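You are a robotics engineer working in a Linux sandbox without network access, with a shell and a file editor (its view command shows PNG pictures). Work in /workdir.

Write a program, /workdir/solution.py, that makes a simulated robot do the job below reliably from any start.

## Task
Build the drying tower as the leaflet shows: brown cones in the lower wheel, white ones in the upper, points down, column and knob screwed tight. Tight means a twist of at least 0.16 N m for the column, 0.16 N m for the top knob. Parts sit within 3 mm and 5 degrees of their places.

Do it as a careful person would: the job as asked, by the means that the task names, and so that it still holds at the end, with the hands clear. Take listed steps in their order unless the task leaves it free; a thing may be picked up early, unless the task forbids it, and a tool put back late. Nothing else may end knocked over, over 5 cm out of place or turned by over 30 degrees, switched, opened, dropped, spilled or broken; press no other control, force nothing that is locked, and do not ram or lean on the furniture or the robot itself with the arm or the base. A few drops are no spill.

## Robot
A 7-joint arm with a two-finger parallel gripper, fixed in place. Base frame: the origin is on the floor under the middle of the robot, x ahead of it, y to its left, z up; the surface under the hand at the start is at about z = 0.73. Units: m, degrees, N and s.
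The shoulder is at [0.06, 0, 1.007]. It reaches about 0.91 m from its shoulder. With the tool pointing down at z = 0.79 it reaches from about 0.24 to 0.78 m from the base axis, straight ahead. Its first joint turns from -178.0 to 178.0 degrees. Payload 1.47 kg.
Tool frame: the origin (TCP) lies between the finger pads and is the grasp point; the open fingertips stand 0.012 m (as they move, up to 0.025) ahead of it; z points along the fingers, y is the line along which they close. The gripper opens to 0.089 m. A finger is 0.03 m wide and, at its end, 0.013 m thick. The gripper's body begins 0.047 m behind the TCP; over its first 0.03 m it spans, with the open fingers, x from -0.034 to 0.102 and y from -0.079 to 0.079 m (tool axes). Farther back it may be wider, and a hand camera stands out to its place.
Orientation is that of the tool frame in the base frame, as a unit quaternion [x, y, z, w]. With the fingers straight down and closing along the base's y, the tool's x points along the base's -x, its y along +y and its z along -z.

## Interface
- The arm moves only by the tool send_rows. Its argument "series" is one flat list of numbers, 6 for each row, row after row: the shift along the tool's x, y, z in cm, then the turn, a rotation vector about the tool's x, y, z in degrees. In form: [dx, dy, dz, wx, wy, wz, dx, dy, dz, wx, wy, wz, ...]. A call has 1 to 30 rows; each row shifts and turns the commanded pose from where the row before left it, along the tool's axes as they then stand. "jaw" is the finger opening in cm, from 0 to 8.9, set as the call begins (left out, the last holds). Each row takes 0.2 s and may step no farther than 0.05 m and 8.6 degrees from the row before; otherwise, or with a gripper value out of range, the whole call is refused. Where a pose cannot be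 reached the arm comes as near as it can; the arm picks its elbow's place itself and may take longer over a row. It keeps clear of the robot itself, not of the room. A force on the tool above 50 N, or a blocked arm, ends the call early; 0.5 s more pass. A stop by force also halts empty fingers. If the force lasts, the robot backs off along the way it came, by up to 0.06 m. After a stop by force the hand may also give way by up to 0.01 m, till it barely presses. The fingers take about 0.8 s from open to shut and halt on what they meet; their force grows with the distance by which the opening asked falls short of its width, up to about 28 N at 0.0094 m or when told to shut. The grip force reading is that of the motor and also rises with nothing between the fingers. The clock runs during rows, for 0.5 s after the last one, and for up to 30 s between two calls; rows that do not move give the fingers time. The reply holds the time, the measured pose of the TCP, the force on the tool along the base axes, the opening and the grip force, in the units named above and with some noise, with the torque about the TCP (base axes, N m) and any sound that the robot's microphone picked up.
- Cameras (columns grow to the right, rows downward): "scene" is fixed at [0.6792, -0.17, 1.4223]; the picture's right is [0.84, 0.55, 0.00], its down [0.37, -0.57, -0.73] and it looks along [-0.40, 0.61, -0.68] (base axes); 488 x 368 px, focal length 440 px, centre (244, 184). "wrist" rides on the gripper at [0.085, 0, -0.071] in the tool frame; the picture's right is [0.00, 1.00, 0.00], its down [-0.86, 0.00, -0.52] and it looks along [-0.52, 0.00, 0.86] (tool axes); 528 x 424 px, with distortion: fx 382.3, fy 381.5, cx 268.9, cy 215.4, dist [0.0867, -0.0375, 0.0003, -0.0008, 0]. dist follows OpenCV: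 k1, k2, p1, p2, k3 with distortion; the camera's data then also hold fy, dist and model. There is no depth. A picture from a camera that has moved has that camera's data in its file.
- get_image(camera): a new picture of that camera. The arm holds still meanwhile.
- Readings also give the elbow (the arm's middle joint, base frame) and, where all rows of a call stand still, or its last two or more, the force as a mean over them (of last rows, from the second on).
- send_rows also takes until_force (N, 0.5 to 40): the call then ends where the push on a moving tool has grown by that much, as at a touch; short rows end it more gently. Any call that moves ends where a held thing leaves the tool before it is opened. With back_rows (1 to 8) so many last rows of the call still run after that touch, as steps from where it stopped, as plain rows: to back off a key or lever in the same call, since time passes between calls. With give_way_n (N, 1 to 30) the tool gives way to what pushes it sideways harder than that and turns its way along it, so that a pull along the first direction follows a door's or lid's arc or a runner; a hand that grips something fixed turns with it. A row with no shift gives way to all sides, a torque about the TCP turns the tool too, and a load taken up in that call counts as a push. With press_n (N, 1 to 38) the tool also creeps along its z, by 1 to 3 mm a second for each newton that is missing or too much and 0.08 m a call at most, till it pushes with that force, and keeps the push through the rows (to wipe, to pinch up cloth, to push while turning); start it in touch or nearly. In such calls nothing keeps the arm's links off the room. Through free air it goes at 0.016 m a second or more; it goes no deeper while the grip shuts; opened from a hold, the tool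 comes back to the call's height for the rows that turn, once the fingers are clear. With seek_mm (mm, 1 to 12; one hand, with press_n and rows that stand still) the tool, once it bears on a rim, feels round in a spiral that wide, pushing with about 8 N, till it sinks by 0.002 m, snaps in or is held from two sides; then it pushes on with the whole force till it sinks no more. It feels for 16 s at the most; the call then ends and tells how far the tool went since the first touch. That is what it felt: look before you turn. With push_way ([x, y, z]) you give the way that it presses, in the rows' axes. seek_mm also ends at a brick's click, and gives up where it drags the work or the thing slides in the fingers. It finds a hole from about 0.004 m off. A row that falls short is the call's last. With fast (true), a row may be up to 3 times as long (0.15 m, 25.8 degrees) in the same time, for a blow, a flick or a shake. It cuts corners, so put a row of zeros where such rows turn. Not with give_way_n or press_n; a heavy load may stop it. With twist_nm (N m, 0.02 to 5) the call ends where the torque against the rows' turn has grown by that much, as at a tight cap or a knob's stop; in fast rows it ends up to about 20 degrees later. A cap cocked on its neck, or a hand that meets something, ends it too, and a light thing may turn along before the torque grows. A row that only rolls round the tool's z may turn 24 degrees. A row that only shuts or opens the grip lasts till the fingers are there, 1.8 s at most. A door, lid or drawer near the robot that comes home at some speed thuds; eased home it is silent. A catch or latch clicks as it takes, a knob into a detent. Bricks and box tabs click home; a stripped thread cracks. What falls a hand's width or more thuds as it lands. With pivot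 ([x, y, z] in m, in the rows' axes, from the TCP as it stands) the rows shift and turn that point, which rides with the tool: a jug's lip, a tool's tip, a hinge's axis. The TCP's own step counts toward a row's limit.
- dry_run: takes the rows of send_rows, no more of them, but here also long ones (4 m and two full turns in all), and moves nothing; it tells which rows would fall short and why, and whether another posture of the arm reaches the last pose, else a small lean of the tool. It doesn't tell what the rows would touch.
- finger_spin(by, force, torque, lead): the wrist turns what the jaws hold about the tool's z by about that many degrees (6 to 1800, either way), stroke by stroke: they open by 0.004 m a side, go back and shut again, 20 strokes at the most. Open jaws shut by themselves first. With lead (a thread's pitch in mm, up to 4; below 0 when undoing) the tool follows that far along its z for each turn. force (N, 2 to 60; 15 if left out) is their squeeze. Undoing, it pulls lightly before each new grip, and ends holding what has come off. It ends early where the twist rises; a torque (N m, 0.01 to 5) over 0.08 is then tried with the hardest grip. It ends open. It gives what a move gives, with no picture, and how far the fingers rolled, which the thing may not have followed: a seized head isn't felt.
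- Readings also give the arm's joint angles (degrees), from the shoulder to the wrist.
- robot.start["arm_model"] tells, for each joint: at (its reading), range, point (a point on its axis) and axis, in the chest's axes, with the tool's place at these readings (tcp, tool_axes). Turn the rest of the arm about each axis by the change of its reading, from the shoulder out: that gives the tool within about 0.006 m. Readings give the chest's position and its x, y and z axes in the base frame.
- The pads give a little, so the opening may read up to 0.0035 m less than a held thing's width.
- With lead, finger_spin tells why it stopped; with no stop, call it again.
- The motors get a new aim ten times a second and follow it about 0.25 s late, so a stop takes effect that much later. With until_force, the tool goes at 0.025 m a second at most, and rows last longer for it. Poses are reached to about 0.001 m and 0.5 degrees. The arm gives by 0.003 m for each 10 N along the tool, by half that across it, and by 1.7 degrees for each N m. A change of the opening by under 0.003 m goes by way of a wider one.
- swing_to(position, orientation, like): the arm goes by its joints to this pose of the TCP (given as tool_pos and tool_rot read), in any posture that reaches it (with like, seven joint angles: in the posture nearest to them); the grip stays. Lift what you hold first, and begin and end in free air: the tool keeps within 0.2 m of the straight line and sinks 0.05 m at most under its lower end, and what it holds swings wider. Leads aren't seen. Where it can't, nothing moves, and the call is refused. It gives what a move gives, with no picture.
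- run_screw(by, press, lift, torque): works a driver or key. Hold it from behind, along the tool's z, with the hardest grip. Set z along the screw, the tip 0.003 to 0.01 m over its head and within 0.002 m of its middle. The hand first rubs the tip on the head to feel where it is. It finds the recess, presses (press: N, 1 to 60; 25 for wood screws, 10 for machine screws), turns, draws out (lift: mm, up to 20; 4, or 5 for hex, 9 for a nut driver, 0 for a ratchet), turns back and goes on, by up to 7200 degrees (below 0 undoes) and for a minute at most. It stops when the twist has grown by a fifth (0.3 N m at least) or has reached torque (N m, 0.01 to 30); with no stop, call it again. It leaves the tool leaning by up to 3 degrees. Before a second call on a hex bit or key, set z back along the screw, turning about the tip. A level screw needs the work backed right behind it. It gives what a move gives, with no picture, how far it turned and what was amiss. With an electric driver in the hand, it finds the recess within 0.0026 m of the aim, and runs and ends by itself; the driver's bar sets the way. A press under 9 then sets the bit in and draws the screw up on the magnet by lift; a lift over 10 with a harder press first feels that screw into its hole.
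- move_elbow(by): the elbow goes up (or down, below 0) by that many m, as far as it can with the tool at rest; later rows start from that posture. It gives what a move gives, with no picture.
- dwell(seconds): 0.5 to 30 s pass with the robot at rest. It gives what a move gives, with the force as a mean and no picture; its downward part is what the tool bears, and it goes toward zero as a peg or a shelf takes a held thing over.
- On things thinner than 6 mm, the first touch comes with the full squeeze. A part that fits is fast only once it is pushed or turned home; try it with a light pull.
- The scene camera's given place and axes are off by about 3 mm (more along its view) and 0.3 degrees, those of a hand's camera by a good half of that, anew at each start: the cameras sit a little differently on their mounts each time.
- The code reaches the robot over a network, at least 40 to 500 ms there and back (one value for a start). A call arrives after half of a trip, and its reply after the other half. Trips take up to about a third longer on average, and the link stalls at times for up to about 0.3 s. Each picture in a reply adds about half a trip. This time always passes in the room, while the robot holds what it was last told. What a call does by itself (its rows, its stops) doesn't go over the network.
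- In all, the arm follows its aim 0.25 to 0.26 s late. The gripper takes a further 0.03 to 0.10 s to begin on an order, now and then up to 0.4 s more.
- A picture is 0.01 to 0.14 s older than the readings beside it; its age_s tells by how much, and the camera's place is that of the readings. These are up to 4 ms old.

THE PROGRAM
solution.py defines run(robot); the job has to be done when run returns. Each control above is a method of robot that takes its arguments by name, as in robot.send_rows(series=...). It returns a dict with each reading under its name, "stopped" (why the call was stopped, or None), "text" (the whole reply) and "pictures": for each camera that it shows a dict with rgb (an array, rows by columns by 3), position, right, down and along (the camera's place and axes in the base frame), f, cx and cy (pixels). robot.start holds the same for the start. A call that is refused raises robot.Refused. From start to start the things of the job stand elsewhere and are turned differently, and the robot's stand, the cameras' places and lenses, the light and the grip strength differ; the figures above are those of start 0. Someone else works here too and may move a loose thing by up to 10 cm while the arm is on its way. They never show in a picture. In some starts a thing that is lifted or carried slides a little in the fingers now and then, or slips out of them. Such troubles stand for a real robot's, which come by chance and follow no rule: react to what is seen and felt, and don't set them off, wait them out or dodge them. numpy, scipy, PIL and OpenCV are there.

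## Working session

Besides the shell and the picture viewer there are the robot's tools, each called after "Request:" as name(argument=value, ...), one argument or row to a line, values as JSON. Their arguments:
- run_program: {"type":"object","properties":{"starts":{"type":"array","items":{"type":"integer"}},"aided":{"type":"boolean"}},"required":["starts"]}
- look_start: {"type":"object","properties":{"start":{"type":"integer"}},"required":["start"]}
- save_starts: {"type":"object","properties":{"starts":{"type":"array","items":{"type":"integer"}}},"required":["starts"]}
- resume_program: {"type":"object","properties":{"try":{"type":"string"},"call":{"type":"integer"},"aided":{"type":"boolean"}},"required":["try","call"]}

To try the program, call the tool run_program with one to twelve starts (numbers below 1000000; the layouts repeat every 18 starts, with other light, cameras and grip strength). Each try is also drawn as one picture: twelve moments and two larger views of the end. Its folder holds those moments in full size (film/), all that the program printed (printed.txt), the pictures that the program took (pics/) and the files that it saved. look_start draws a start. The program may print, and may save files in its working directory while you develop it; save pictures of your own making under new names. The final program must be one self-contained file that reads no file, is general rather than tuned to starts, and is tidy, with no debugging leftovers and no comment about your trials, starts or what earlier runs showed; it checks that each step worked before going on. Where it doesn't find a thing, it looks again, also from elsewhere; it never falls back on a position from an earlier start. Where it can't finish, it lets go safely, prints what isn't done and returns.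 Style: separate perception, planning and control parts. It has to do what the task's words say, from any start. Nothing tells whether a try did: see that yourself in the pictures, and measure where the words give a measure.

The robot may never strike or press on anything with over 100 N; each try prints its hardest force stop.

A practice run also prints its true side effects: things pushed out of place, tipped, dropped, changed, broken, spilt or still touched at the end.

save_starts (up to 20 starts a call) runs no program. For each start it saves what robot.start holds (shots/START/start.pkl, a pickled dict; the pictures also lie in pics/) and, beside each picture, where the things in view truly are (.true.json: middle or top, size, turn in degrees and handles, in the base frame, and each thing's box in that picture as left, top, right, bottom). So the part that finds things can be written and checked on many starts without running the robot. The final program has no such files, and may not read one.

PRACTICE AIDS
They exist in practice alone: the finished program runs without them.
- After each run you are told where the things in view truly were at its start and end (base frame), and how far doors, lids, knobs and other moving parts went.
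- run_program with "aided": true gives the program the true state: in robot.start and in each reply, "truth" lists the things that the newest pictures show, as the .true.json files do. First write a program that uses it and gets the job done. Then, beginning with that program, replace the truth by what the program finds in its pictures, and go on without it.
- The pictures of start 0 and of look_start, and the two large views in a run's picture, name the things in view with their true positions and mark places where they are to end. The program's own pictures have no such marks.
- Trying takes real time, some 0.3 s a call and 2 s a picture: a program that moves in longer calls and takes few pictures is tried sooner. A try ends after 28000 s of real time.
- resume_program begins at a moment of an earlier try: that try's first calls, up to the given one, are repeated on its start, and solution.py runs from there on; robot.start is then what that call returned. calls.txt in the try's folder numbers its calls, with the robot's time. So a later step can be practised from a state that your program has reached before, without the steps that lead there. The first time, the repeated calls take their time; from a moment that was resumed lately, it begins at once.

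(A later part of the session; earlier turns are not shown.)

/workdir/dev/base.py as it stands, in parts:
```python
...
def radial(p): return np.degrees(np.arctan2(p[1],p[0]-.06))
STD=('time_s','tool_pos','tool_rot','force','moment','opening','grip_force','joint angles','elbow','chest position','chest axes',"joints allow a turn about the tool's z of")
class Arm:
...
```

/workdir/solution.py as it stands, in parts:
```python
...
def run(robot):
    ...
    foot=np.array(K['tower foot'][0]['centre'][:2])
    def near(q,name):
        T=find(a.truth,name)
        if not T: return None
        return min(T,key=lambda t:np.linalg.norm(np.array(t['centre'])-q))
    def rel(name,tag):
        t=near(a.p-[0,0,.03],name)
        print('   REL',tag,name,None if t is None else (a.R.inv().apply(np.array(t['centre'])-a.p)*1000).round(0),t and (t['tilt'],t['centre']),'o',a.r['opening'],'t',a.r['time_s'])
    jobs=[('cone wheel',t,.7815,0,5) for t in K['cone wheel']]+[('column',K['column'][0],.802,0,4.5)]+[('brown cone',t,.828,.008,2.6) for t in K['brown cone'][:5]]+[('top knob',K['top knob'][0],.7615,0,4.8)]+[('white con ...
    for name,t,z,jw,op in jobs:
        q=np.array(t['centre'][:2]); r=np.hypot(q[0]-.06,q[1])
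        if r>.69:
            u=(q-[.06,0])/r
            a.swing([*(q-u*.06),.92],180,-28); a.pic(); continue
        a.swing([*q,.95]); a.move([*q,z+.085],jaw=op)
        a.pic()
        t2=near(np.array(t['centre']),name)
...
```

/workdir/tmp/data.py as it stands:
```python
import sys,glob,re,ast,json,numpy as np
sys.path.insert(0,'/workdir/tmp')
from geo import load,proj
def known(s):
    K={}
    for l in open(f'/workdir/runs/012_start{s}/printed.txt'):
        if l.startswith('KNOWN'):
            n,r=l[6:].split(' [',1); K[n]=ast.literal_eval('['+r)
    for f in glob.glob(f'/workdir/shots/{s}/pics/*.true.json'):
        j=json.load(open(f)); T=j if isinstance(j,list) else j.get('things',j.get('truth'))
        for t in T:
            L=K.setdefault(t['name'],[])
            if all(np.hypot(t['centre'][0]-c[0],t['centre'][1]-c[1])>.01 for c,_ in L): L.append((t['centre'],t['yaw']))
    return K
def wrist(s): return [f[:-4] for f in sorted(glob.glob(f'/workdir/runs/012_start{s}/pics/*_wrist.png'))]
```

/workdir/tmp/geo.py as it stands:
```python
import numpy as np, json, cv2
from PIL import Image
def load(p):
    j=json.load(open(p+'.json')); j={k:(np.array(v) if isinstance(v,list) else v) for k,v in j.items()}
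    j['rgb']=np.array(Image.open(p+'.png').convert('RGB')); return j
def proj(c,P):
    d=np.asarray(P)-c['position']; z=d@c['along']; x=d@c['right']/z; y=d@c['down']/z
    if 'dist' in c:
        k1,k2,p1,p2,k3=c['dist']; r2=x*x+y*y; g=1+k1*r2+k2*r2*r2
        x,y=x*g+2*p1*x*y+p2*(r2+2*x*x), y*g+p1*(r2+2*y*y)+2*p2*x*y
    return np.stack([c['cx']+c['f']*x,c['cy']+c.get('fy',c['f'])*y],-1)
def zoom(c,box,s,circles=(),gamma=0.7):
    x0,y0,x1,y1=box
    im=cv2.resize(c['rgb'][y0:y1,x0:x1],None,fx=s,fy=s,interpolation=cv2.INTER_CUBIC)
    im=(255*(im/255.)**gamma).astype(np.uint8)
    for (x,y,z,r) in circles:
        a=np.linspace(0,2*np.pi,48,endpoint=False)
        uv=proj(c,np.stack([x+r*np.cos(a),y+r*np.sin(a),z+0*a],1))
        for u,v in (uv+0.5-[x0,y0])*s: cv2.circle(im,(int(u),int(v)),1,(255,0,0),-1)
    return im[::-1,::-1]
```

View /workdir/tmp/m.png

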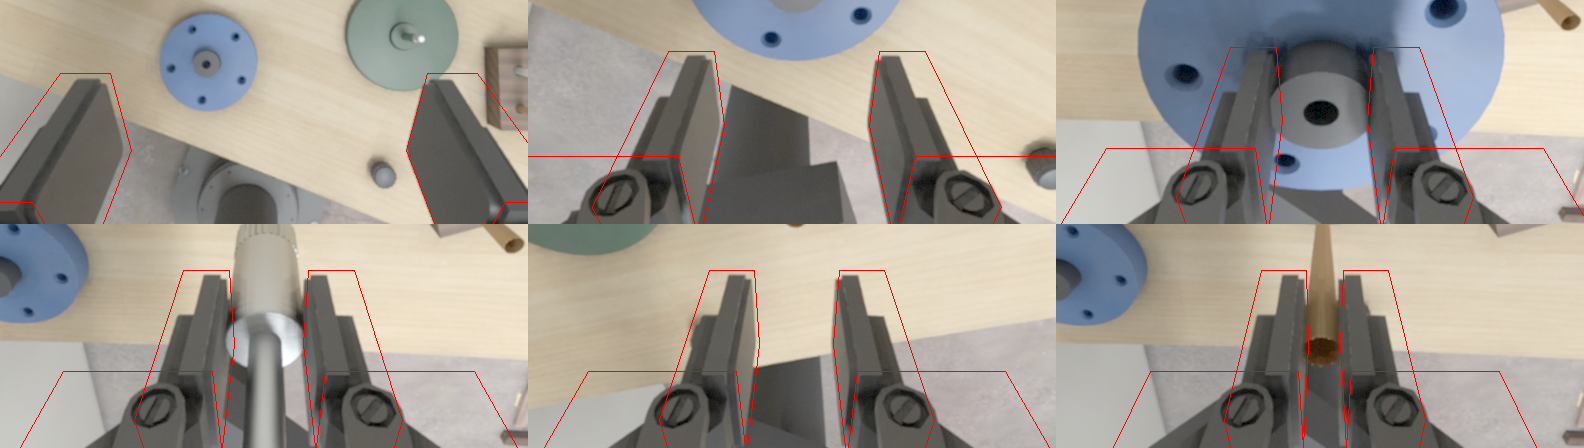

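```bash
mkdir -p /workdir/src; cd /workdir; cat > src/p1_kit.py <<'E'
"""Builds the cone drying tower.

The file has five parts: the shapes of the kit and the hand, perception (pictures to poses),
planning (poses to grasps and ways), control (the robot's calls) and the job itself.
Lengths are in metres, angles in degrees, poses in the robot's base frame.
"""
import itertools
from dataclasses import dataclass, field, replace

import cv2
import numpy as np
from scipy.optimize import least_squares
from scipy.spatial.transform import Rotation

# ======================================================================================
# Shapes of the kit and of the hand
# ======================================================================================

TABLE = 0.73
UP = np.array([0.0, 0.0, 1.0])
SHOULDER = np.array([0.06, 0.0])


def unit(vector):
    return vector / np.maximum(np.linalg.norm(vector, axis=-1, keepdims=True), 1e-12)


def heading(angle):
    """The level unit vector at this angle from the base's x."""
    return np.array([np.cos(np.radians(angle)), np.sin(np.radians(angle)), 0.0])


def bearing(vector):
    return float(np.degrees(np.arctan2(vector[1], vector[0])))


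def wrap(angle, period=360.0):
    return (angle + period / 2) % period - period / 2


def about_z(angle):
    return Rotation.from_euler("z", angle, degrees=True)


def at_height(point, z):
    return np.array([point[0], point[1], z])


def level_distance(a, b):
    return float(np.hypot(a[0] - b[0], a[1] - b[1]))


@dataclass(frozen=True)
class Pose:
    position: np.ndarray
    rotation: Rotation = field(default_factory=Rotation.identity)

    def __mul__(self, other):
        return Pose(self.apply(other.position), self.rotation * other.rotation)

    def apply(self, points):
        return self.rotation.apply(points) + self.position

    def inverse(self):
        back = self.rotation.inv()
        return Pose(-back.apply(self.position), back)

    def shifted(self, offset):
        return Pose(self.position + offset, self.rotation)

    @property
    def axis(self):
        return self.rotation.apply(UP)

    @property
    def yaw(self):
        return bearing(self.rotation.apply([1.0, 0.0, 0.0]))

    @property
    def lean(self):
        return float(np.degrees(np.arccos(np.clip(self.axis[2], -1, 1))))


class Turned:
    """A turned part: (height, radius) pairs from its underside up, and the rims of its holes."""

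    def __init__(self, name, profile, rims=()):
        self.name = name
        self.profile = np.array(profile)
        self.rims = [(0.0, 0.0, h, r) for h, r in profile] + list(rims)
        self.height, self.radius = self.profile.max(axis=0)

    def distance(self, points):
        """Distance of points in the part's frame from its surface, below zero inside."""
        h, r = points[..., 2], np.hypot(points[..., 0], points[..., 1])
        nearest = np.full(h.shape, np.inf)
        for (h0, r0), (h1, r1) in zip(self.profile, self.profile[1:]):
            if h1 > h0:
                sideways = r - np.interp(h, [h0, h1], [r0, r1])
                nearest = np.minimum(nearest, box_distance([sideways, np.maximum(h0 - h, h - h1)]))
        return nearest

    def edges(self, eye):
        """Points and tangents of the rims and of the flanks' outlines as seen from the eye."""
        points, tangents = [], []
        for x, y, h, r in self.rims:
            a = np.linspace(0, 2 * np.pi, int(np.clip(r * 2500, 16, 90)), endpoint=False)
            points.append(np.c_[x + r * np.cos(a), y + r * np.sin(a), h + 0 * a])
            tangents.append(np.c_[-np.sin(a), np.cos(a), 0 * a])
        for (h0, r0), (h1, r1) in zip(self.profile, self.profile[1:]):
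            if h1 - h0 < 0.008:
                continue
            slope = (r1 - r0) / (h1 - h0)
            cosine = (r0 + slope * (eye[2] - h0)) / max(np.hypot(eye[0], eye[1]), 1e-6)
            if abs(cosine) >= 1:
                continue
            h = np.arange(h0 + 0.002, h1 - 0.001, 0.002)
            for side in (-1, 1):
                out = heading(bearing(eye) + side * np.degrees(np.arccos(cosine)))
                points.append(np.outer(r0 + slope * (h - h0), out) + np.outer(h, UP))
                tangents.append(np.tile(UP + slope * out, (len(h), 1)))
        return np.vstack(points), np.vstack(tangents)


class Slab:
    """A box that stands on its underside."""

    def __init__(self, name, length, width, height):
        self.name = name
        self.half = np.array([length, width, height]) / 2
        self.height, self.radius = height, float(np.hypot(length, width)) / 2

    def distance(self, points):
        excess = np.abs(points - self.half[2] * UP) - self.half
        return box_distance([excess[..., 0], excess[..., 1], excess[..., 2]])

    def edges(self, eye):
        corners = np.array([(-1, -1, 2), (1, -1, 2), (1, 1, 2), (-1, 1, 2)]) * self.half
        points, tangents = [], []
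        for a, b in zip(corners, np.roll(corners, -1, axis=0)):
            for drop in (0.0, self.height):
                points.append(np.linspace(a, b, 26)[1:-1] - drop * UP)
                tangents.append(np.tile(unit(b - a), (24, 1)))
        return np.vstack(points), np.vstack(tangents)


def box_distance(excess):
    """Signed distance from a box, given by how far a point lies beyond it along each axis."""
    excess = np.array(excess)
    return np.sqrt((np.maximum(excess, 0) ** 2).sum(axis=0)) + np.minimum(excess.max(axis=0), 0)


@dataclass
class Body:
    shape: object
    pose: Pose

    @property
    def position(self):
        return self.pose.position

    def point(self, height):
        return self.pose.apply(height * UP)

    def distance(self, points):
        local = (points - self.position) @ self.pose.rotation.as_matrix()
        return self.shape.distance(local)


HOLE_CIRCLE, HOLE_STEP, DISC = 0.046, 72.0, 0.024
WHEEL_HOLES = [HOLE_CIRCLE * heading(k * HOLE_STEP) + DISC * UP for k in range(5)]
FOOT = Turned("foot", [(0, .07), (.01, .07), (.01, .017), (.02, .017), (.02, .005), (.06, .005),
                       (.06, .004), (.071, .004)])
WHEEL = Turned("wheel", [(0, .06), (DISC, .06), (DISC, .016), (.04, .016)],
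               [(0, 0, .04, .0055)] + [(*hole, .0063) for hole in WHEEL_HOLES])
COLUMN = Turned("column", [(0, .013), (.016, .013), (.016, .0124), (.062, .0124), (.062, .005),
                           (.102, .005), (.102, .004), (.113, .004)])
KNOB = Turned("knob", [(0, .011), (.005, .011), (.005, .015), (.019, .015), (.0225, .011)])
BROWN = Turned("brown cone", [(0, .003), (.084, .0062)])
WHITE = Turned("white cone", [(0, .003), (.084, .0062)])
BLOCK = Slab("carrying block", 0.198, 0.098, 0.03)
BLOCK_SLOTS = [np.array([0.038 * i, side * 0.0225, 0.008]) for side in (-1, 1) for i in range(-2, 3)]


def fingertip(opening):
    """How far the fingertips stand ahead of the TCP."""
    return -0.030 + float(np.sqrt(0.055 ** 2 - (opening / 2 - 0.009) ** 2))


def finger_boxes(opening):
    """The fingers as boxes in the tool frame, each as its ranges in x, y and z."""
    tip, inner = fingertip(opening), opening / 2
    steps = [(0.015, 0.008, 0.0, 0.02), (0.015, 0.013, 0.018, 0.05), (0.017, 0.024, 0.04, 0.075)]
    return [((-half, half), (side * inner, side * (inner + thick)), (tip - far, tip - near))
            for side in (-1, 1) for half, thick, near, far in steps]
E
cat > src/p2_see.py <<'E'


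# ======================================================================================
# Perception
# ======================================================================================

class View:
    """One picture with its camera. The mount is the camera's offset from its given pose."""

    def __init__(self, picture, mount=np.zeros(6), tool=None, opening=None):
        self.image = cv2.GaussianBlur(np.asarray(picture["rgb"], np.float32), (0, 0), 0.7)
        self.focal = np.array([picture["f"], picture.get("fy", picture["f"])])
        self.centre = np.array([picture["cx"], picture["cy"]])
        self.distortion = picture.get("dist", [0.0] * 5)
        axes = np.column_stack([picture["right"], picture["down"], picture["along"]])
        self.given = Pose(np.array(picture["position"], float), Rotation.from_matrix(axes))
        self.tool = tool
        self.remount(mount)
        self.clear = np.zeros(self.image.shape[:2], np.float32)
        self.clear[3:-3, 3:-3] = 1
        if tool is not None:
            for box in finger_boxes(opening):
                corners = self.project(tool.apply(list(itertools.product(*box))))
                hull = cv2.convexHull(np.round(corners).astype(np.int32))
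                cv2.fillConvexPoly(self.clear, hull, 0)
                cv2.polylines(self.clear, [hull], True, 0, 5)

    def remount(self, mount):
        pose = self.given * Pose(mount[:3], Rotation.from_rotvec(mount[3:]))
        self.eye, self.axes = pose.position, pose.rotation.as_matrix()

    def project(self, points):
        local = (points - self.eye) @ self.axes
        depth = np.maximum(local[..., 2], 1e-3)
        x, y = local[..., 0] / depth, local[..., 1] / depth
        k1, k2, p1, p2, k3 = self.distortion
        r2 = np.minimum(x * x + y * y, 1.5)
        gain = 1 + r2 * (k1 + r2 * (k2 + r2 * k3))
        bent = np.stack([x * gain + 2 * p1 * x * y + p2 * (r2 + 2 * x * x),
                         y * gain + 2 * p2 * x * y + p1 * (r2 + 2 * y * y)], axis=-1)
        return bent * self.focal + self.centre


def sample(image, pixels):
    """Values of an image at pixel positions (any shape, ending in 2); zero outside it."""
    pixels = np.clip(pixels, -1e4, 1e4).astype(np.float32)
    grid = pixels.reshape(len(pixels), -1, 2)
    return cv2.remap(image, grid, None, cv2.INTER_LINEAR).reshape(pixels.shape[:-1] + image.shape[2:])


def in_sight(view, points, bodies):
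    """Which points neither the fingers nor any of the bodies hide."""
    free = sample(view.clear, view.project(points)) > 0.99
    rays = unit(view.eye - points)
    along = points[:, None] + rays[:, None] * np.arange(0.002, 0.2, 0.003)[:, None]
    for body in bodies:
        middle = body.point(body.shape.height / 2) - points
        near = np.linalg.norm(np.cross(middle, rays), axis=1) < np.hypot(body.shape.radius, body.shape.height / 2)
        near &= free
        if near.any():
            free[near] = body.distance(along[near]).min(axis=1) > -0.0002
    return free


class Outline:
    """The visible edges of a body in one view, with the picture's contrast across each."""

    STEP = 0.5

    def __init__(self, view, body, others, reach):
        self.view = view
        local, tangents = body.shape.edges(body.pose.inverse().apply(view.eye))
        points = body.pose.apply(local)
        keep = in_sight(view, points, [body, *others])
        self.local, points = local[keep], points[keep]
        self.pixels = view.project(points)
        self.offsets = np.arange(-reach - 1, reach + 1.01, self.STEP)
        if not keep.any():
            self.normals, self.contrast = self.pixels, np.zeros((0, len(self.offsets)))
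            return
        along = unit(view.project(points + 1e-4 * body.pose.rotation.apply(tangents[keep])) - self.pixels)
        self.normals = along[:, ::-1] * [1, -1]
        line = self.pixels[:, None] + self.normals[:, None] * self.offsets[:, None]
        colours = sum(sample(view.image, line + k * along[:, None]) for k in (-1, 0, 1)) / 3
        slope = np.linalg.norm(np.gradient(colours, self.STEP, axis=1), axis=2)
        self.contrast = slope / (colours.mean(axis=(1, 2))[:, None] + 30) * (sample(view.clear, line) > 0.99)

    def moved(self, pose):
        """How far each edge point moves across its edge, in pixels, if the body has this pose."""
        return ((self.view.project(pose.apply(self.local)) - self.pixels) * self.normals).sum(axis=1)

    def agreement(self, moves):
        """Summed contrast for each column of edge movements."""
        scaled = self.contrast / (self.contrast.max(axis=1, keepdims=True) + 0.04)
        index = np.round((moves - self.offsets[0]) / self.STEP).astype(int)
        return np.take_along_axis(scaled, np.clip(index, 0, len(self.offsets) - 1), axis=1).sum(axis=0)

    def peaks(self):
        """Offset of the likeliest edge from each point, and how much that edge counts."""
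        left, middle, right = self.contrast[:, :-2], self.contrast[:, 1:-1], self.contrast[:, 2:]
        nearness = np.exp(-(self.offsets[1:-1] / self.offsets[-1]) ** 2)
        merit = middle * nearness * (middle > left) * (middle >= right) * (left > 0) * (right > 0)
        rows, best = np.arange(len(merit)), merit.argmax(axis=1)
        a, b, c = left[rows, best], middle[rows, best], right[rows, best]
        offset = self.offsets[1:-1][best] + self.STEP * np.clip((c - a) / (4 * b - 2 * a - 2 * c + 1e-9), -1, 1)
        return offset, (merit[rows, best] > 0) * b ** 2 / (b ** 2 + 0.04 ** 2)


def nudged(pose, change, pivot):
    """The pose shifted by change[:3] and turned by the rotation vector change[3:] about the pivot."""
    turn = Rotation.from_rotvec(change[3:])
    return Pose(pivot + turn.apply(pose.position - pivot) + change[:3], turn * pose.rotation)


SLIDE = np.diag([0.01, 0.01, 0, 0, 0, 0])[:2]
SLIDE_AND_SPIN = np.diag([0.01, 0.01, 0, 0, 0, 0.3])[[0, 1, 5]]
ANY_WAY = np.diag([0.01, 0.01, 0.01, 0.2, 0.2, 0.2])


def search(views, body, ways, extent, others=(), pivot=None, reach=24):
    """The best match of the body's edges on a grid of changes: each way, times -extent to extent."""
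    pivot = body.position if pivot is None else pivot
    grid = np.array(list(itertools.product(np.linspace(-extent, extent, 41), repeat=len(ways))))
    total = np.zeros(len(grid))
    for view in views:
        outline = Outline(view, body, others, reach)
        if len(outline.local):
            rates = np.column_stack([outline.moved(nudged(body.pose, 0.01 * way, pivot)) / 0.01 for way in ways])
            total += outline.agreement(rates @ grid.T)
    best = grid[np.argmax(total - 1e-3 * np.abs(grid).sum(axis=1))]
    return replace(body, pose=nudged(body.pose, best @ ways, pivot))


def fit(views, body, ways, others=(), pivot=None, reaches=(4, 3, 2, 2)):
    """Fits the body to the edges near its outline. Each way is a change of pose of likely size.

    Returns the fitted body and the share of its visible edges that the pictures confirm.
    """
    pivot = body.position if pivot is None else pivot
    start, amounts, share = body.pose, np.zeros(len(ways)), 0.0
    for reach in reaches:
        outlines = [o for o in (Outline(v, body, others, reach) for v in views) if len(o.local)]
        if sum(len(o.local) for o in outlines) < 12:
            return body, 0.0
        offsets, weights = map(np.concatenate, zip(*(o.peaks() for o in outlines)))
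        trials = [nudged(start, (amounts + 0.01 * e) @ ways, pivot) for e in np.eye(len(ways))]
        rates = np.column_stack([np.concatenate([o.moved(p) for o in outlines]) / 0.01 for p in trials])
        step = np.zeros(len(ways))
        for _ in range(6):
            trust = weights / (1 + ((rates @ step - offsets) / (0.35 * reach)) ** 2) ** 2
            step = np.linalg.solve(rates.T @ (trust[:, None] * rates) + np.eye(len(ways)),
                                   rates.T @ (trust * offsets) - amounts)
        amounts += step
        body = replace(body, pose=nudged(start, amounts @ ways, pivot))
        share = float(np.mean(weights * (np.abs(rates @ step - offsets) < 1.0)))
    return body, share
E
cat > tmp/t1.py <<'E'
import sys,time; sys.path.insert(0,'/workdir/tmp')
from data import *
from PIL import Image
for p in ('p1_kit','p2_see'): exec(open(f'/workdir/src/{p}.py').read())
np.set_printoptions(precision=1,suppress=True,linewidth=200)
CAM=Pose(np.array([.085,0,-.071]),Rotation.from_matrix(np.column_stack([[0,1,0],[-.8566,0,-.516],[-.516,0,.8566]])))
def view(f,o):
    c=load(f); v=View(c); return View(c,tool=v.given*CAM.inverse(),opening=o)
def draw(v,bodies,others=(),size=60,s=4,centre=None):
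    b=bodies[0]; u=v.project(b.point(b.shape.height/2)) if centre is None else np.array(centre); x0,y0=np.round(u).astype(int)-size
    M=np.float32([[s,0,-x0*s+(s-1)/2],[0,s,-y0*s+(s-1)/2]])
    im=cv2.warpAffine((255*(v.image/255)**.7).astype(np.uint8),M,(2*size*s,2*size*s),flags=cv2.INTER_CUBIC)
    for b in bodies:
        o=Outline(v,b,others,2)
        if len(o.local)==0: continue
        off,w=o.peaks()
        for p,d,k in zip(o.pixels,off,w):
            q=((p-[x0,y0])*s+(s-1)/2).round().astype(int); cv2.circle(im,tuple(map(int,q)),1,(0,255,0) if abs(d)<1 and k>.5 else (255,0,0),-1)
    return im
def sheet(ims,cols,out='/workdir/tmp/m.png'):
    h=max(i.shape[0] for i in ims); w=max(i.shape[1] for i in ims)
    W=np.zeros((h*((len(ims)+cols-1)//cols),w*cols,3),np.uint8)
    for k,i in enumerate(ims): W[k//cols*h:k//cols*h+i.shape[0],k%cols*w:k%cols*w+i.shape[1]]=i
    Image.fromarray(W).save(out)
E
cat > tmp/t2.py <<'E'
exec(open('/workdir/tmp/t1.py').read())
ims=[]
for s in range(1,13):
    K=known(s)
    for f in wrist(s)[5:]:
        v=view(f,.03); t=v.tool
        if t.axis[2]>-.99 or t.position[2]>.93: continue
        for n,sh,z0,o in(('cone wheel',WHEEL,.73,.05),('column',COLUMN,.73,.045),('top knob',KNOB,.73,.048),('brown cone',BROWN,.738,.026),('white cone',WHITE,.738,.026)):
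            for p,yaw in K.get(n,[]):
                if level_distance(p,t.position)<.004:
                    v=view(f,o); b=Body(sh,Pose(np.array([p[0]+.004,p[1]-.005,z0]),about_z(yaw)))
                    t0=time.time()
                    b=search([v],b,SLIDE,1.0); b,sh_=fit([v],b,SLIDE_AND_SPIN if sh is WHEEL else SLIDE)
                    e=t.rotation.inv().apply(b.position-[p[0],p[1],z0])*1e3
                    print(s,n,e[:2],round(sh_,2),round(wrap(b.pose.yaw-yaw),1),round(time.time()-t0,2))
                    if s in(1,7) and len([i for i in ims if i[0]==(s,n)])==0: ims.append(((s,n),draw(v,[b],size=130,s=1) if sh is WHEEL else draw(v,[b],size=65,s=3)))
sheet([i[1] for i in ims],4)
E
python3 tmp/t2.py | awk '{printf "%s | ", $0} NR%3==0{print ""}'
```

```text
1 cone wheel [-0.  -1.2] 0.42 0.2 0.06 | 1 column [-0.3 -2.2] 0.56 0.0 0.03 | 1 brown cone [-4.5 -1.8] 0.6 0.0 0.01 | 
1 brown cone [-3.5 -2.5] 0.5 0.0 0.01 | 1 brown cone [-4.6 -2.6] 0.5 0.0 0.01 | 1 brown cone [-2.6 -1.7] 0.57 0.0 0.01 | 
1 brown cone [-0.7 -2.2] 0.59 0.0 0.01 | 1 top knob [-1.1 -2.2] 0.41 0.0 0.02 | 1 white cone [-0.2 -1.8] 0.7 0.0 0.01 | 
1 white cone [-0.2 -1.7] 0.75 0.0 0.01 | 1 white cone [-0.7 -1.9] 0.73 0.0 0.01 | 2 cone wheel [-2.  -2.2] 0.8 -0.4 0.05 | 
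2 cone wheel [-1.8 -2. ] 0.79 -0.3 0.05 | 2 brown cone [-1.2 -2.3] 0.66 0.0 0.02 | 2 brown cone [-6.9 -0.9] 0.66 0.0 0.01 | 
2 brown cone [-6.8 -1.5] 0.66 0.0 0.01 | 2 brown cone [-6.2 -0.8] 0.58 0.0 0.01 | 2 brown cone [-5.  -1.2] 0.62 0.0 0.02 | 
2 white cone [-1.4 -1.1] 0.7 0.0 0.01 | 2 white cone [-1.6 -2. ] 0.72 0.0 0.01 | 2 white cone [-1.8 -1.8] 0.79 0.0 0.01 | 
3 cone wheel [-0.7 -0.8] 0.78 -0.1 0.05 | 3 column [-1.1 -1.1] 0.61 0.0 0.03 | 3 brown cone [-1.6 -0.6] 0.66 0.0 0.01 | 
3 brown cone [-0.9 -0.8] 0.59 0.0 0.01 | 3 brown cone [-0.6 -0.7] 0.54 0.0 0.01 | 3 brown cone [-1.3 -0.4] 0.57 0.0 0.01 | 
3 brown cone [-1.3  0.3] 0.64 0.0 0.02 | 3 top knob [ 0.8 -0.9] 0.46 0.0 0.02 | 3 white cone [-0.2 -0.6] 0.78 0.0 0.02 | 
3 white cone [-1.  -0.8] 0.77 0.0 0.02 | 3 white cone [-1.2 -0.4] 0.81 0.0 0.02 | 4 cone wheel [ 1.6 -1. ] 0.7 -0.2 0.04 | 
4 brown cone [-3.1 -0.3] 0.62 0.0 0.02 | 4 brown cone [ 0.6 -0.8] 0.66 0.0 0.01 | 4 brown cone [-1.  -0.1] 0.63 0.0 0.02 | 
4 brown cone [ 0.3 -0.5] 0.65 0.0 0.02 | 4 brown cone [-3.1 -0.1] 0.48 0.0 0.01 | 4 top knob [ 2.9 -0.4] 0.47 0.0 0.02 | 
4 white cone [ 0.4 -0.2] 0.77 0.0 0.02 | 4 white cone [ 0.8 -0.4] 0.86 0.0 0.01 | 4 white cone [ 0.7 -0.7] 0.83 0.0 0.01 | 
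5 cone wheel [-1.   0.1] 0.83 -0.4 0.04 | 5 column [-2.   0.5] 0.55 0.0 0.03 | 5 brown cone [0.2 0.6] 0.66 0.0 0.02 | 
5 brown cone [-0.8 -0.1] 0.68 0.0 0.02 | 5 brown cone [0.1 0.8] 0.6 0.0 0.02 | 5 brown cone [-1.5 -0.1] 0.62 0.0 0.02 | 
5 brown cone [-0.7  0. ] 0.63 0.0 0.01 | 5 white cone [-0. -0.] 0.8 0.0 0.02 | 5 white cone [-1.1  0.1] 0.77 0.0 0.01 | 
5 white cone [-0.4  0.1] 0.77 0.0 0.01 | 6 cone wheel [-0.1  0.6] 0.66 -0.4 0.04 | 6 column [-1.2  0.5] 0.62 0.0 0.03 | 
6 brown cone [-1.  -0.3] 0.65 0.0 0.01 | 6 brown cone [-0.8  0.3] 0.68 0.0 0.01 | 6 brown cone [-1.  -0.4] 0.72 0.0 0.01 | 
6 brown cone [-0.6  0.1] 0.72 0.0 0.02 | 6 brown cone [-0.4  0.1] 0.7 0.0 0.01 | 6 top knob [-0.7  0.2] 0.52 0.0 0.02 | 
6 white cone [-0.7  0.2] 0.85 0.0 0.01 | 6 white cone [-0.7 -0.3] 0.8 0.0 0.01 | 6 white cone [-0.9 -0. ] 0.75 0.0 0.01 | 
7 cone wheel [ 0.7 -2.9] 0.41 -0.2 0.04 | 7 column [-1.7 -2.4] 0.47 0.0 0.03 | 7 brown cone [ 2.3 -3.7] 0.68 0.0 0.01 | 
7 brown cone [ 1.  -3.1] 0.61 0.0 0.01 | 7 brown cone [ 1.2 -3.2] 0.64 0.0 0.02 | 7 brown cone [-2.9 -3.5] 0.53 0.0 0.01 | 
7 brown cone [-3.  -3.2] 0.55 0.0 0.01 | 7 top knob [ 5.2 -2. ] 0.27 0.0 0.02 | 7 white cone [ 2.1 -2.8] 0.78 0.0 0.01 | 
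7 white cone [ 1.8 -2.8] 0.82 0.0 0.02 | 7 white cone [ 1.3 -3.4] 0.81 0.0 0.02 | 8 cone wheel [0.1 0.8] 0.71 -0.4 0.06 | 
8 cone wheel [-0.4  1.3] 0.71 -0.7 0.04 | 8 column [-1.1  1.3] 0.45 0.0 0.03 | 8 brown cone [6.3 0.6] 0.41 0.0 0.02 | 
8 brown cone [-0.3  2.2] 0.62 0.0 0.02 | 8 brown cone [0.3 1.7] 0.57 0.0 0.02 | 8 brown cone [-0.1  1.5] 0.59 0.0 0.01 | 
8 brown cone [-9.9  3.9] 0.35 0.0 0.01 | 8 top knob [1.3 0.6] 0.45 0.0 0.02 | 8 white cone [0.6 1.9] 0.76 0.0 0.02 | 
8 white cone [0.4 1.8] 0.8 0.0 0.01 | 8 white cone [0.3 1.4] 0.79 0.0 0.01 | 9 cone wheel [ 0.  -2.2] 0.81 0.4 0.04 | 
9 cone wheel [ 0.1 -2.5] 0.83 -0.4 0.04 | 9 column [ 0.4 -2.2] 0.59 0.0 0.04 | 9 brown cone [ 0.5 -2.5] 0.66 0.0 0.02 | 
9 brown cone [ 0.4 -2. ] 0.61 0.0 0.02 | 9 brown cone [-0.2 -2.5] 0.61 0.0 0.02 | 9 brown cone [ 0.6 -1.7] 0.58 0.0 0.02 | 
9 brown cone [-0.8 -2.2] 0.68 0.0 0.02 | 9 top knob [ 0.2 -1.7] 0.5 0.0 0.02 | 9 white cone [ 0.7 -1.8] 0.81 0.0 0.01 | 
9 white cone [-0.6 -2.1] 0.82 0.0 0.01 | 9 white cone [ 0.1 -1.7] 0.8 0.0 0.02 | 10 cone wheel [ 0.1 -2. ] 0.47 0.5 0.04 | 
10 column [-0.  -2.1] 0.63 0.0 0.03 | 10 brown cone [-0.  -1.6] 0.62 0.0 0.02 | 10 brown cone [-0.3 -1.7] 0.62 0.0 0.02 | 
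10 brown cone [-0.1 -2.2] 0.61 0.0 0.02 | 10 brown cone [ 0.  -0.7] 0.67 0.0 0.02 | 10 brown cone [ 0.4 -1.4] 0.67 0.0 0.02 | 
10 top knob [ 2.  -2.1] 0.45 0.0 0.02 | 10 white cone [ 0.3 -2.1] 0.84 0.0 0.02 | 10 white cone [ 0.8 -1.2] 0.84 0.0 0.02 | 
10 white cone [ 0.3 -1.3] 0.8 0.0 0.01 | 11 cone wheel [-0.2  2.6] 0.47 0.1 0.05 | 11 column [-0.   2.9] 0.6 0.0 0.03 | 
11 brown cone [0.7 2.5] 0.53 0.0 0.02 | 11 brown cone [-0.5  3.2] 0.6 0.0 0.02 | 11 brown cone [-0.7  3.5] 0.56 0.0 0.02 | 
11 brown cone [0.4 3.6] 0.61 0.0 0.02 | 11 brown cone [0.9 3. ] 0.61 0.0 0.02 | 11 white cone [1.7 3.2] 0.73 0.0 0.02 | 
11 white cone [0.4 3. ] 0.72 0.0 0.02 | 11 white cone [-0.   3.3] 0.74 0.0 0.02 | 12 cone wheel [-2.1 -0. ] 0.54 -0.0 0.04 | 
12 cone wheel [-2.1 -0.2] 0.56 -0.3 0.04 | 12 column [-2.7  0.3] 0.62 0.0 0.03 | 12 brown cone [-3.5  0.4] 0.6 0.0 0.02 | 
12 brown cone [-2.8  1.1] 0.58 0.0 0.02 | 12 brown cone [-3.4  0.5] 0.65 0.0 0.02 | 12 brown cone [-2.6  0.9] 0.66 0.0 0.01 | 
12 brown cone [-2.4  0.6] 0.69 0.0 0.01 | 12 top knob [-2.7  0.1] 0.52 0.0 0.02 | 12 white cone [-2.  1.] 0.81 0.0 0.02 | 
12 white cone [-2.5  0.1] 0.81 0.0 0.01 | 12 white cone [-1.7  0.1] 0.83 0.0 0.02 | 
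```

View /workdir/tmp/m.png

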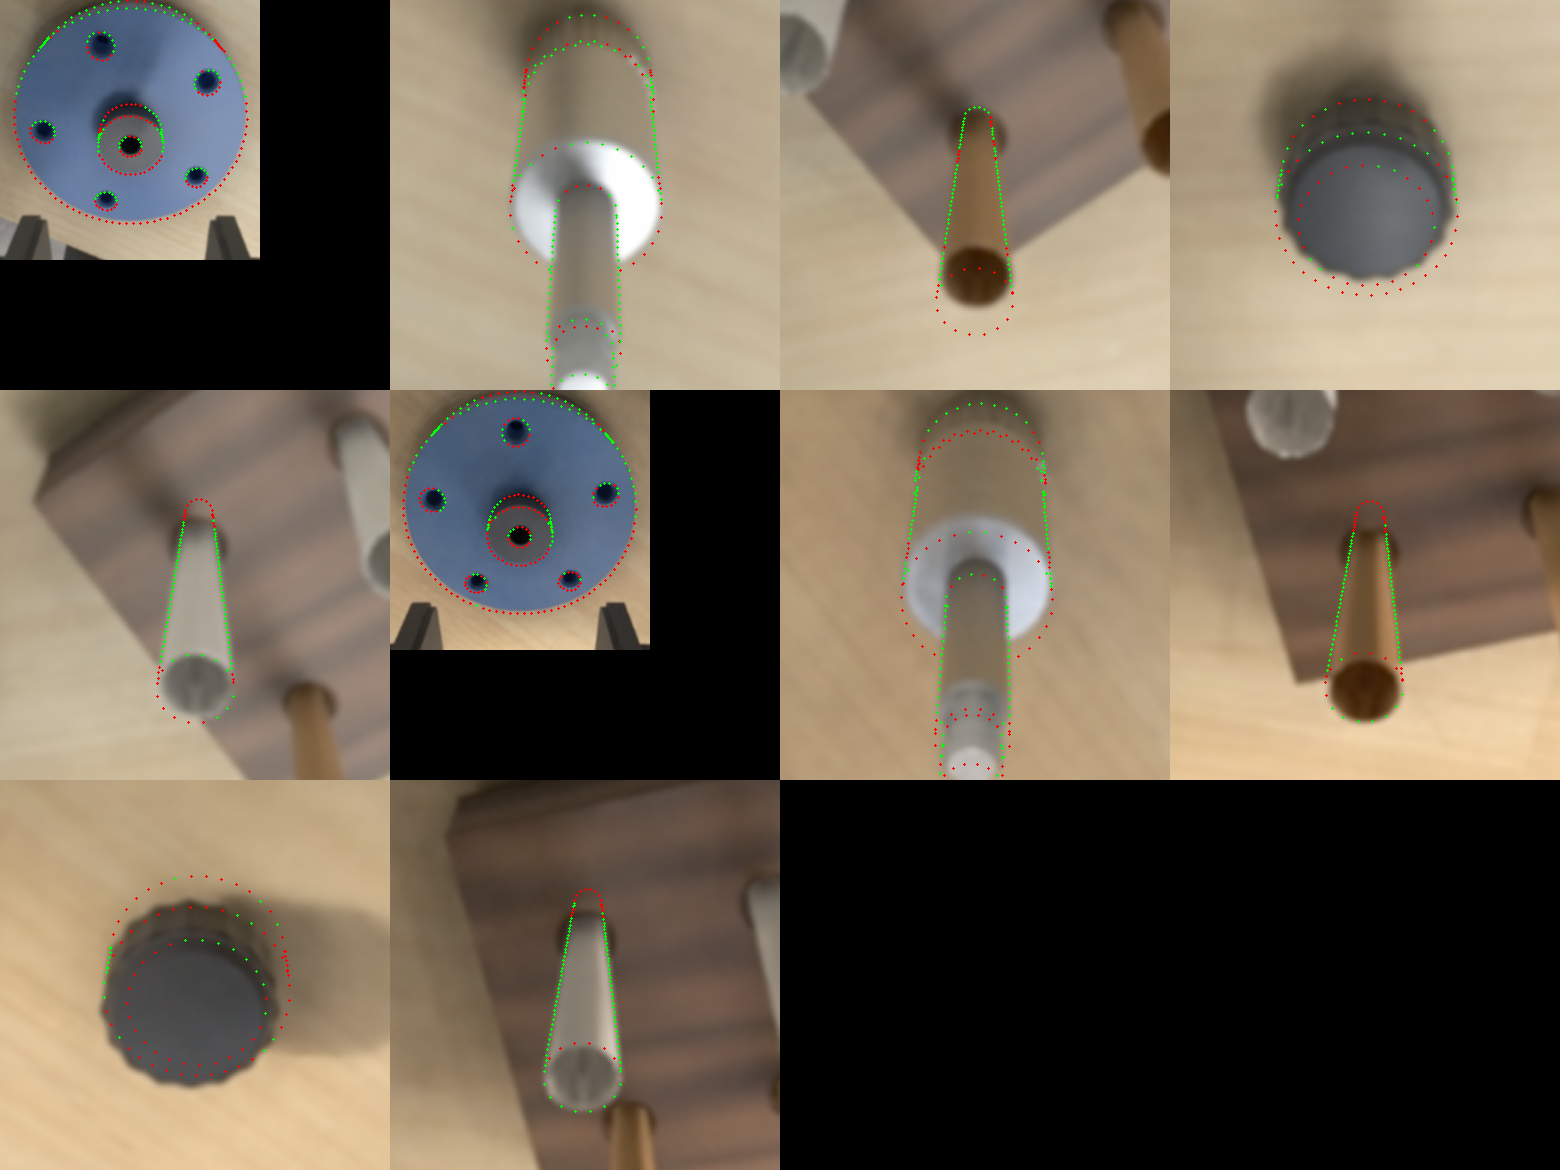

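```bash
cd /workdir; cat > src/p3_map.py <<'E'


def tints(view):
    """Redness, blueness and lightness of each pixel, as logarithms."""
    red, green, blue = np.moveaxis(np.log(view.image + 4), 2, 0)
    return red - green, blue - green, (red + green + blue) / 3


def table_tint(views):
    """Redness and blueness of the bare table: the commonest warm tint in the pictures."""
    red, blue, light = np.concatenate([np.reshape(tints(v), (3, -1))[:, ::7] for v in views], axis=1)
    warm = (red - blue > 0.15) & (light > np.median(light) - 0.2)
    tint = np.median(red[warm]), np.median(blue[warm])
    for _ in range(3):
        near = warm & (np.hypot(red - tint[0], blue - tint[1]) < 0.1)
        tint = np.median(red[near]), np.median(blue[near])
    return tint


def above(value, limit, softness):
    return np.clip(0.5 + (value - limit) / (2 * softness), 0, 1)


def materials(view, tint):
    """How much each pixel looks like each material, judged against the table around it."""
    red, blue, light = tints(view)
    red, blue = red - tint[0], blue - tint[1]
    wooden = above(-np.hypot(red / 0.08, blue / 0.1), -1, 0.3) * view.clear
    weight = cv2.blur(wooden, (91, 91)) + 0.02
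    usual = np.average(light, weights=wooden + 1e-3)
    light = light - (cv2.blur(wooden * light, (91, 91)) + 0.02 * usual) / weight
    neutral = above(blue - red, 0.17, 0.07) * above(red, -0.27, 0.04) * above(-blue, -0.48, 0.05)
    found = {
        "table": wooden * above(light, -0.75, 0.15),
        "blue": above(blue, 0.5, 0.06),
        "green": above(-red, 0.25, 0.04) * above(-blue, -0.3, 0.06),
        "black": neutral * above(-light, 0.62, 0.15),
        "pale": neutral * above(light, -0.62, 0.15),
        "white": neutral,
        "dark wood": above(red + blue, 0.04, 0.04) * above(blue, -0.13, 0.04) * above(-light, 0.4, 0.1),
        "brown": above(red - blue, 0.3, 0.06),
    }
    return {name: (value * view.clear).astype(np.float32) for name, value in found.items()}


class TableMap:
    """Several views of the table, merged on a level grid around the robot."""

    CELL, SPAN = 0.003, 0.96

    def __init__(self, views, tint):
        self.views = views
        self.materials = [materials(view, tint) for view in views]
        ticks = np.arange(-self.SPAN, self.SPAN, self.CELL, dtype=np.float32)
        self.cells = np.stack(np.meshgrid(ticks + SHOULDER[0], ticks + SHOULDER[1]), axis=-1)
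        self.pixels = {}

    def index(self, points):
        """Row and column of the cells under these points."""
        cell = np.round((points[..., :2] - self.cells[0, 0]) / self.CELL).astype(int)
        cell = np.clip(cell, 0, len(self.cells) - 1)
        return cell[..., 1], cell[..., 0]

    def layers(self, material, height):
        """For each view: the material and the visibility on a plane this high over the table."""
        if height not in self.pixels:
            plane = np.dstack([self.cells, np.full(self.cells.shape[:2], TABLE + height)])
            self.pixels[height] = [view.project(plane).astype(np.float32) for view in self.views]
        return [(sample(found[material], pixels), sample(view.clear, pixels))
                for view, found, pixels in zip(self.views, self.materials, self.pixels[height])]

    def share(self, material, height, kernel):
        """The material's share under the kernel at each cell; it fades where little was seen."""
        amount, seen = np.sum(self.layers(material, height), axis=0)
        kernel = kernel.astype(np.float32) / kernel.sum()
        return cv2.filter2D(amount, -1, kernel) / np.maximum(cv2.filter2D(seen, -1, kernel), 0.7)

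    def stencil(self, radius):
        ticks = np.arange(-int(radius / self.CELL), int(radius / self.CELL) + 1) * self.CELL
        return np.meshgrid(ticks, ticks)

    def ring(self, material, height, inner, outer):
        distance = np.hypot(*self.stencil(outer))
        return self.share(material, height, (distance >= inner) & (distance <= outer))

    def peaks(self, score, least, apart):
        """Places on the table where the score peaks, the best first."""
        score, places = score.copy(), []
        while score.max() > least and len(places) < 8:
            cell = self.cells[np.unravel_index(score.argmax(), score.shape)]
            places.append((at_height(cell, TABLE), float(score.max())))
            score[np.linalg.norm(self.cells - cell, axis=-1) < apart] = 0
        return places

    def candidates(self, shape):
        """Places where the colours suggest that this part stands upright on the table."""
        if shape is FOOT:
            score = self.ring("green", 0.01, 0.025, 0.07) - self.ring("green", 0.01, 0.073, 0.085)
        elif shape is WHEEL:
            score = self.ring("blue", DISC, 0.022, 0.06) - self.ring("blue", DISC, 0.066, 0.075)
        elif shape is KNOB:
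            score = self.ring("black", 0.015, 0, 0.015) * self.ring("table", 0.0, 0.027, 0.04)
        else:
            metal = self.ring("pale", 0.062, 0, 0.012) + self.ring("pale", 0.1, 0, 0.005)
            score = metal / 2 * self.ring("table", 0.062, 0.022, 0.04)
        return self.peaks(score, 0.15 if shape is COLUMN else 0.3, max(shape.radius, 0.02))

    def block(self):
        """The pose in which the carrying block best covers the dark wood, and how well."""
        wood, seen = np.sum(self.layers("dark wood", BLOCK.height), axis=0)
        cones = sum(amount for name in ("brown", "white") for amount, _ in self.layers(name, BLOCK.height))
        rough = self.ring("dark wood", BLOCK.height, 0, 0.07) * self.ring("table", 0.0, 0.11, 0.14)
        best = (None, 0.0)
        x, y = self.stencil(BLOCK.radius + 0.02)
        for place, _ in self.peaks(rough, 0.1, 0.12):
            row, column = self.index(place)
            size = len(x) // 2 + 25
            window = np.s_[max(row - size, 0):row + size, max(column - size, 0):column + size]
            for yaw in range(0, 180, 3):
                along, across = (np.abs(x * h[0] + y * h[1]) for h in (heading(yaw), heading(yaw + 90)))
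                beyond = np.maximum(along - BLOCK.half[0], across - BLOCK.half[1])
                kernel = (beyond < 0) * 1.0 - ((beyond > 0.003) & (beyond < 0.02))
                score = cv2.filter2D((wood / np.maximum(seen, 1))[window], -1, kernel / (beyond < 0).sum())
                if score.max() > best[1]:
                    cell = self.cells[window][np.unravel_index(score.argmax(), score.shape)]
                    best = (Pose(at_height(cell, TABLE), about_z(yaw)), float(score.max()))
        return best

    def bare(self):
        """The cells where some view shows the table, and the cells that any view shows."""
        table, seen = np.max(self.layers("table", 0.0), axis=0)
        return cv2.medianBlur((table > 0.5).astype(np.uint8), 5) > 0, seen > 0.5
E
sed -i "s/for p in ('p1_kit','p2_see')/for p in ('p1_kit','p2_see','p3_map')/" tmp/t1.py
cat > tmp/t3.py <<'E'
exec(open('/workdir/tmp/t1.py').read())
ims=[]
COL={'table':(90,80,40),'blue':(0,0,255),'green':(0,255,0),'black':(255,0,255),'pale':(255,255,255),'dark wood':(255,0,0),'brown':(255,170,0)}
for s in range(1,13):
    K=known(s); t0=time.time()
    V=[view(f,.0889) for f in wrist(s)[1:5]]; tint=table_tint(V); M=TableMap(V,tint)
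    out=f'{s} '
    for n,sh in(('tower foot',FOOT),('cone wheel',WHEEL),('top knob',KNOB),('column',COLUMN)):
        C=M.candidates(sh); out+=f'| {sh.name} '
        for p,sc in C[:4]:
            b=Body(sh,Pose(p)); b=search(V,b,SLIDE,.8,reach=8)
            if sh is WHEEL: b=search(V,b,SLIDE_AND_SPIN[2:],2.1,reach=24)
            b,share=fit(V,b,SLIDE)
            d=min(level_distance(b.position,q) for q,_ in K[n])
            out+=f'{sc:.2f}/{share:.2f}:{d*1e3:.0f} '
    b,sc=M.block()
    if 'carrying block' in K: q,yaw=K['carrying block'][0]; out+=f'| block {sc:.2f} {level_distance(b.position,q)*1e3:.0f} {wrap(b.yaw-yaw,180):.0f}'
    print(out,round(time.time()-t0,1))
    k=1 if s in(9,10) else 2
    ims.append(cv2.resize(np.clip(sum(M.materials[k][n][...,None]*np.array(c) for n,c in COL.items()),0,255).astype(np.uint8),None,fx=.75,fy=.75,interpolation=cv2.INTER_AREA))
sheet(ims,4)
E
python3 tmp/t3.py
```

```text
1 | foot 0.90/0.51:2 | wheel 0.95/0.49:2 0.91/0.55:4 | knob 0.60/0.25:78 0.59/0.50:5 0.56/0.24:62 0.41/0.23:136 | column 0.90/0.48:3 0.64/0.19:460 0.60/0.26:76 0.55/0.12:333 | block 0.57 674 -23 9.9
2 | foot 0.95/0.50:2 | wheel 0.97/0.62:3 0.97/0.64:3 0.52/0.26:361 | knob 0.85/0.45:3 0.59/0.36:423 0.50/0.32:456 0.38/0.14:411 | column 0.78/0.61:4 0.51/0.13:438 0.51/0.22:1171 0.50/0.21:29 | block 0.63 2 2 8.0
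3 | foot 0.94/0.68:3 | wheel 0.95/0.60:2 0.94/0.56:2 | knob 0.78/0.59:2 0.61/0.27:316 0.46/0.28:547 0.33/0.33:277 | column 0.80/0.54:1 0.56/0.23:1036 0.54/0.15:216 0.52/0.24:1037 | block 0.57 479 -29 8.2
4 | foot 0.96/0.72:2 | wheel 0.98/0.80:2 0.97/0.70:2 0.34/0.30:271 | knob 0.83/0.72:2 | column 0.79/0.61:2 0.51/0.14:498 0.48/0.17:264 0.45/0.10:498 | block 0.65 368 23 8.1
5 | foot 0.95/0.53:1 | wheel 0.97/0.75:1 0.97/0.71:1 | knob 0.81/0.54:0 0.53/0.28:787 0.48/0.27:480 0.34/0.24:800 | column 0.88/0.40:2 0.57/0.19:1266 0.56/0.23:1145 0.54/0.23:1142 | block 0.61 3 1 8.1
6 | foot 0.95/0.75:1 | wheel 0.94/0.71:1 0.65/0.31:10 | knob 0.88/0.66:2 0.56/0.35:353 0.45/0.29:337 0.37/0.27:339 | column 0.88/0.60:1 0.59/0.17:343 0.56/0.21:350 0.50/0.13:316 | block 0.71 3 -1 8.0
7 | foot 0.96/0.61:5 | wheel 0.96/0.46:3 0.96/0.54:4 | knob 0.68/0.47:5 0.35/0.26:426 0.35/0.38:1021 0.31/0.29:121 | column 0.97/0.48:3 0.50/0.22:1155 0.47/0.35:13 0.46/0.23:1163 | block 0.68 4 1 8.1
8 | foot 0.95/0.64:2 | wheel 0.97/0.70:1 0.97/0.69:1 | knob 0.88/0.59:1 0.49/0.25:637 0.43/0.27:342 0.41/0.13:733 | column 0.93/0.54:1 0.52/0.21:318 0.48/0.17:302 0.42/0.19:674 | block 0.72 402 -47 8.0
9 | foot 0.96/0.69:3 | wheel 0.98/0.69:3 0.98/0.77:2 | knob 0.85/0.59:3 | column 0.99/0.59:3 0.61/0.30:323 0.58/0.27:694 0.53/0.11:191 | block 0.63 504 8 7.3
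10 | foot 0.95/0.60:2 | wheel 0.96/0.78:3 0.95/0.82:2 | knob 0.62/0.83:3 | column 0.87/0.58:3 0.58/0.26:691 0.58/0.41:547 0.57/0.30:418  7.1
11 | foot 0.95/0.54:5 | wheel 0.97/0.50:6 0.94/0.51:3 | knob 0.85/0.55:4 | column 0.88/0.46:3 0.51/0.13:287 0.47/0.14:316 0.45/0.16:326 | block 0.63 732 -77 7.6
12 | foot 0.94/0.60:1 | wheel 0.95/0.64:2 0.95/0.69:0 | knob 0.60/0.63:1 0.58/0.32:55 0.55/0.25:307 0.36/0.31:319 | column 0.99/0.52:5 0.62/0.23:778 0.59/0.25:413 0.49/0.14:193 | block 0.53 513 -19 8.0
```

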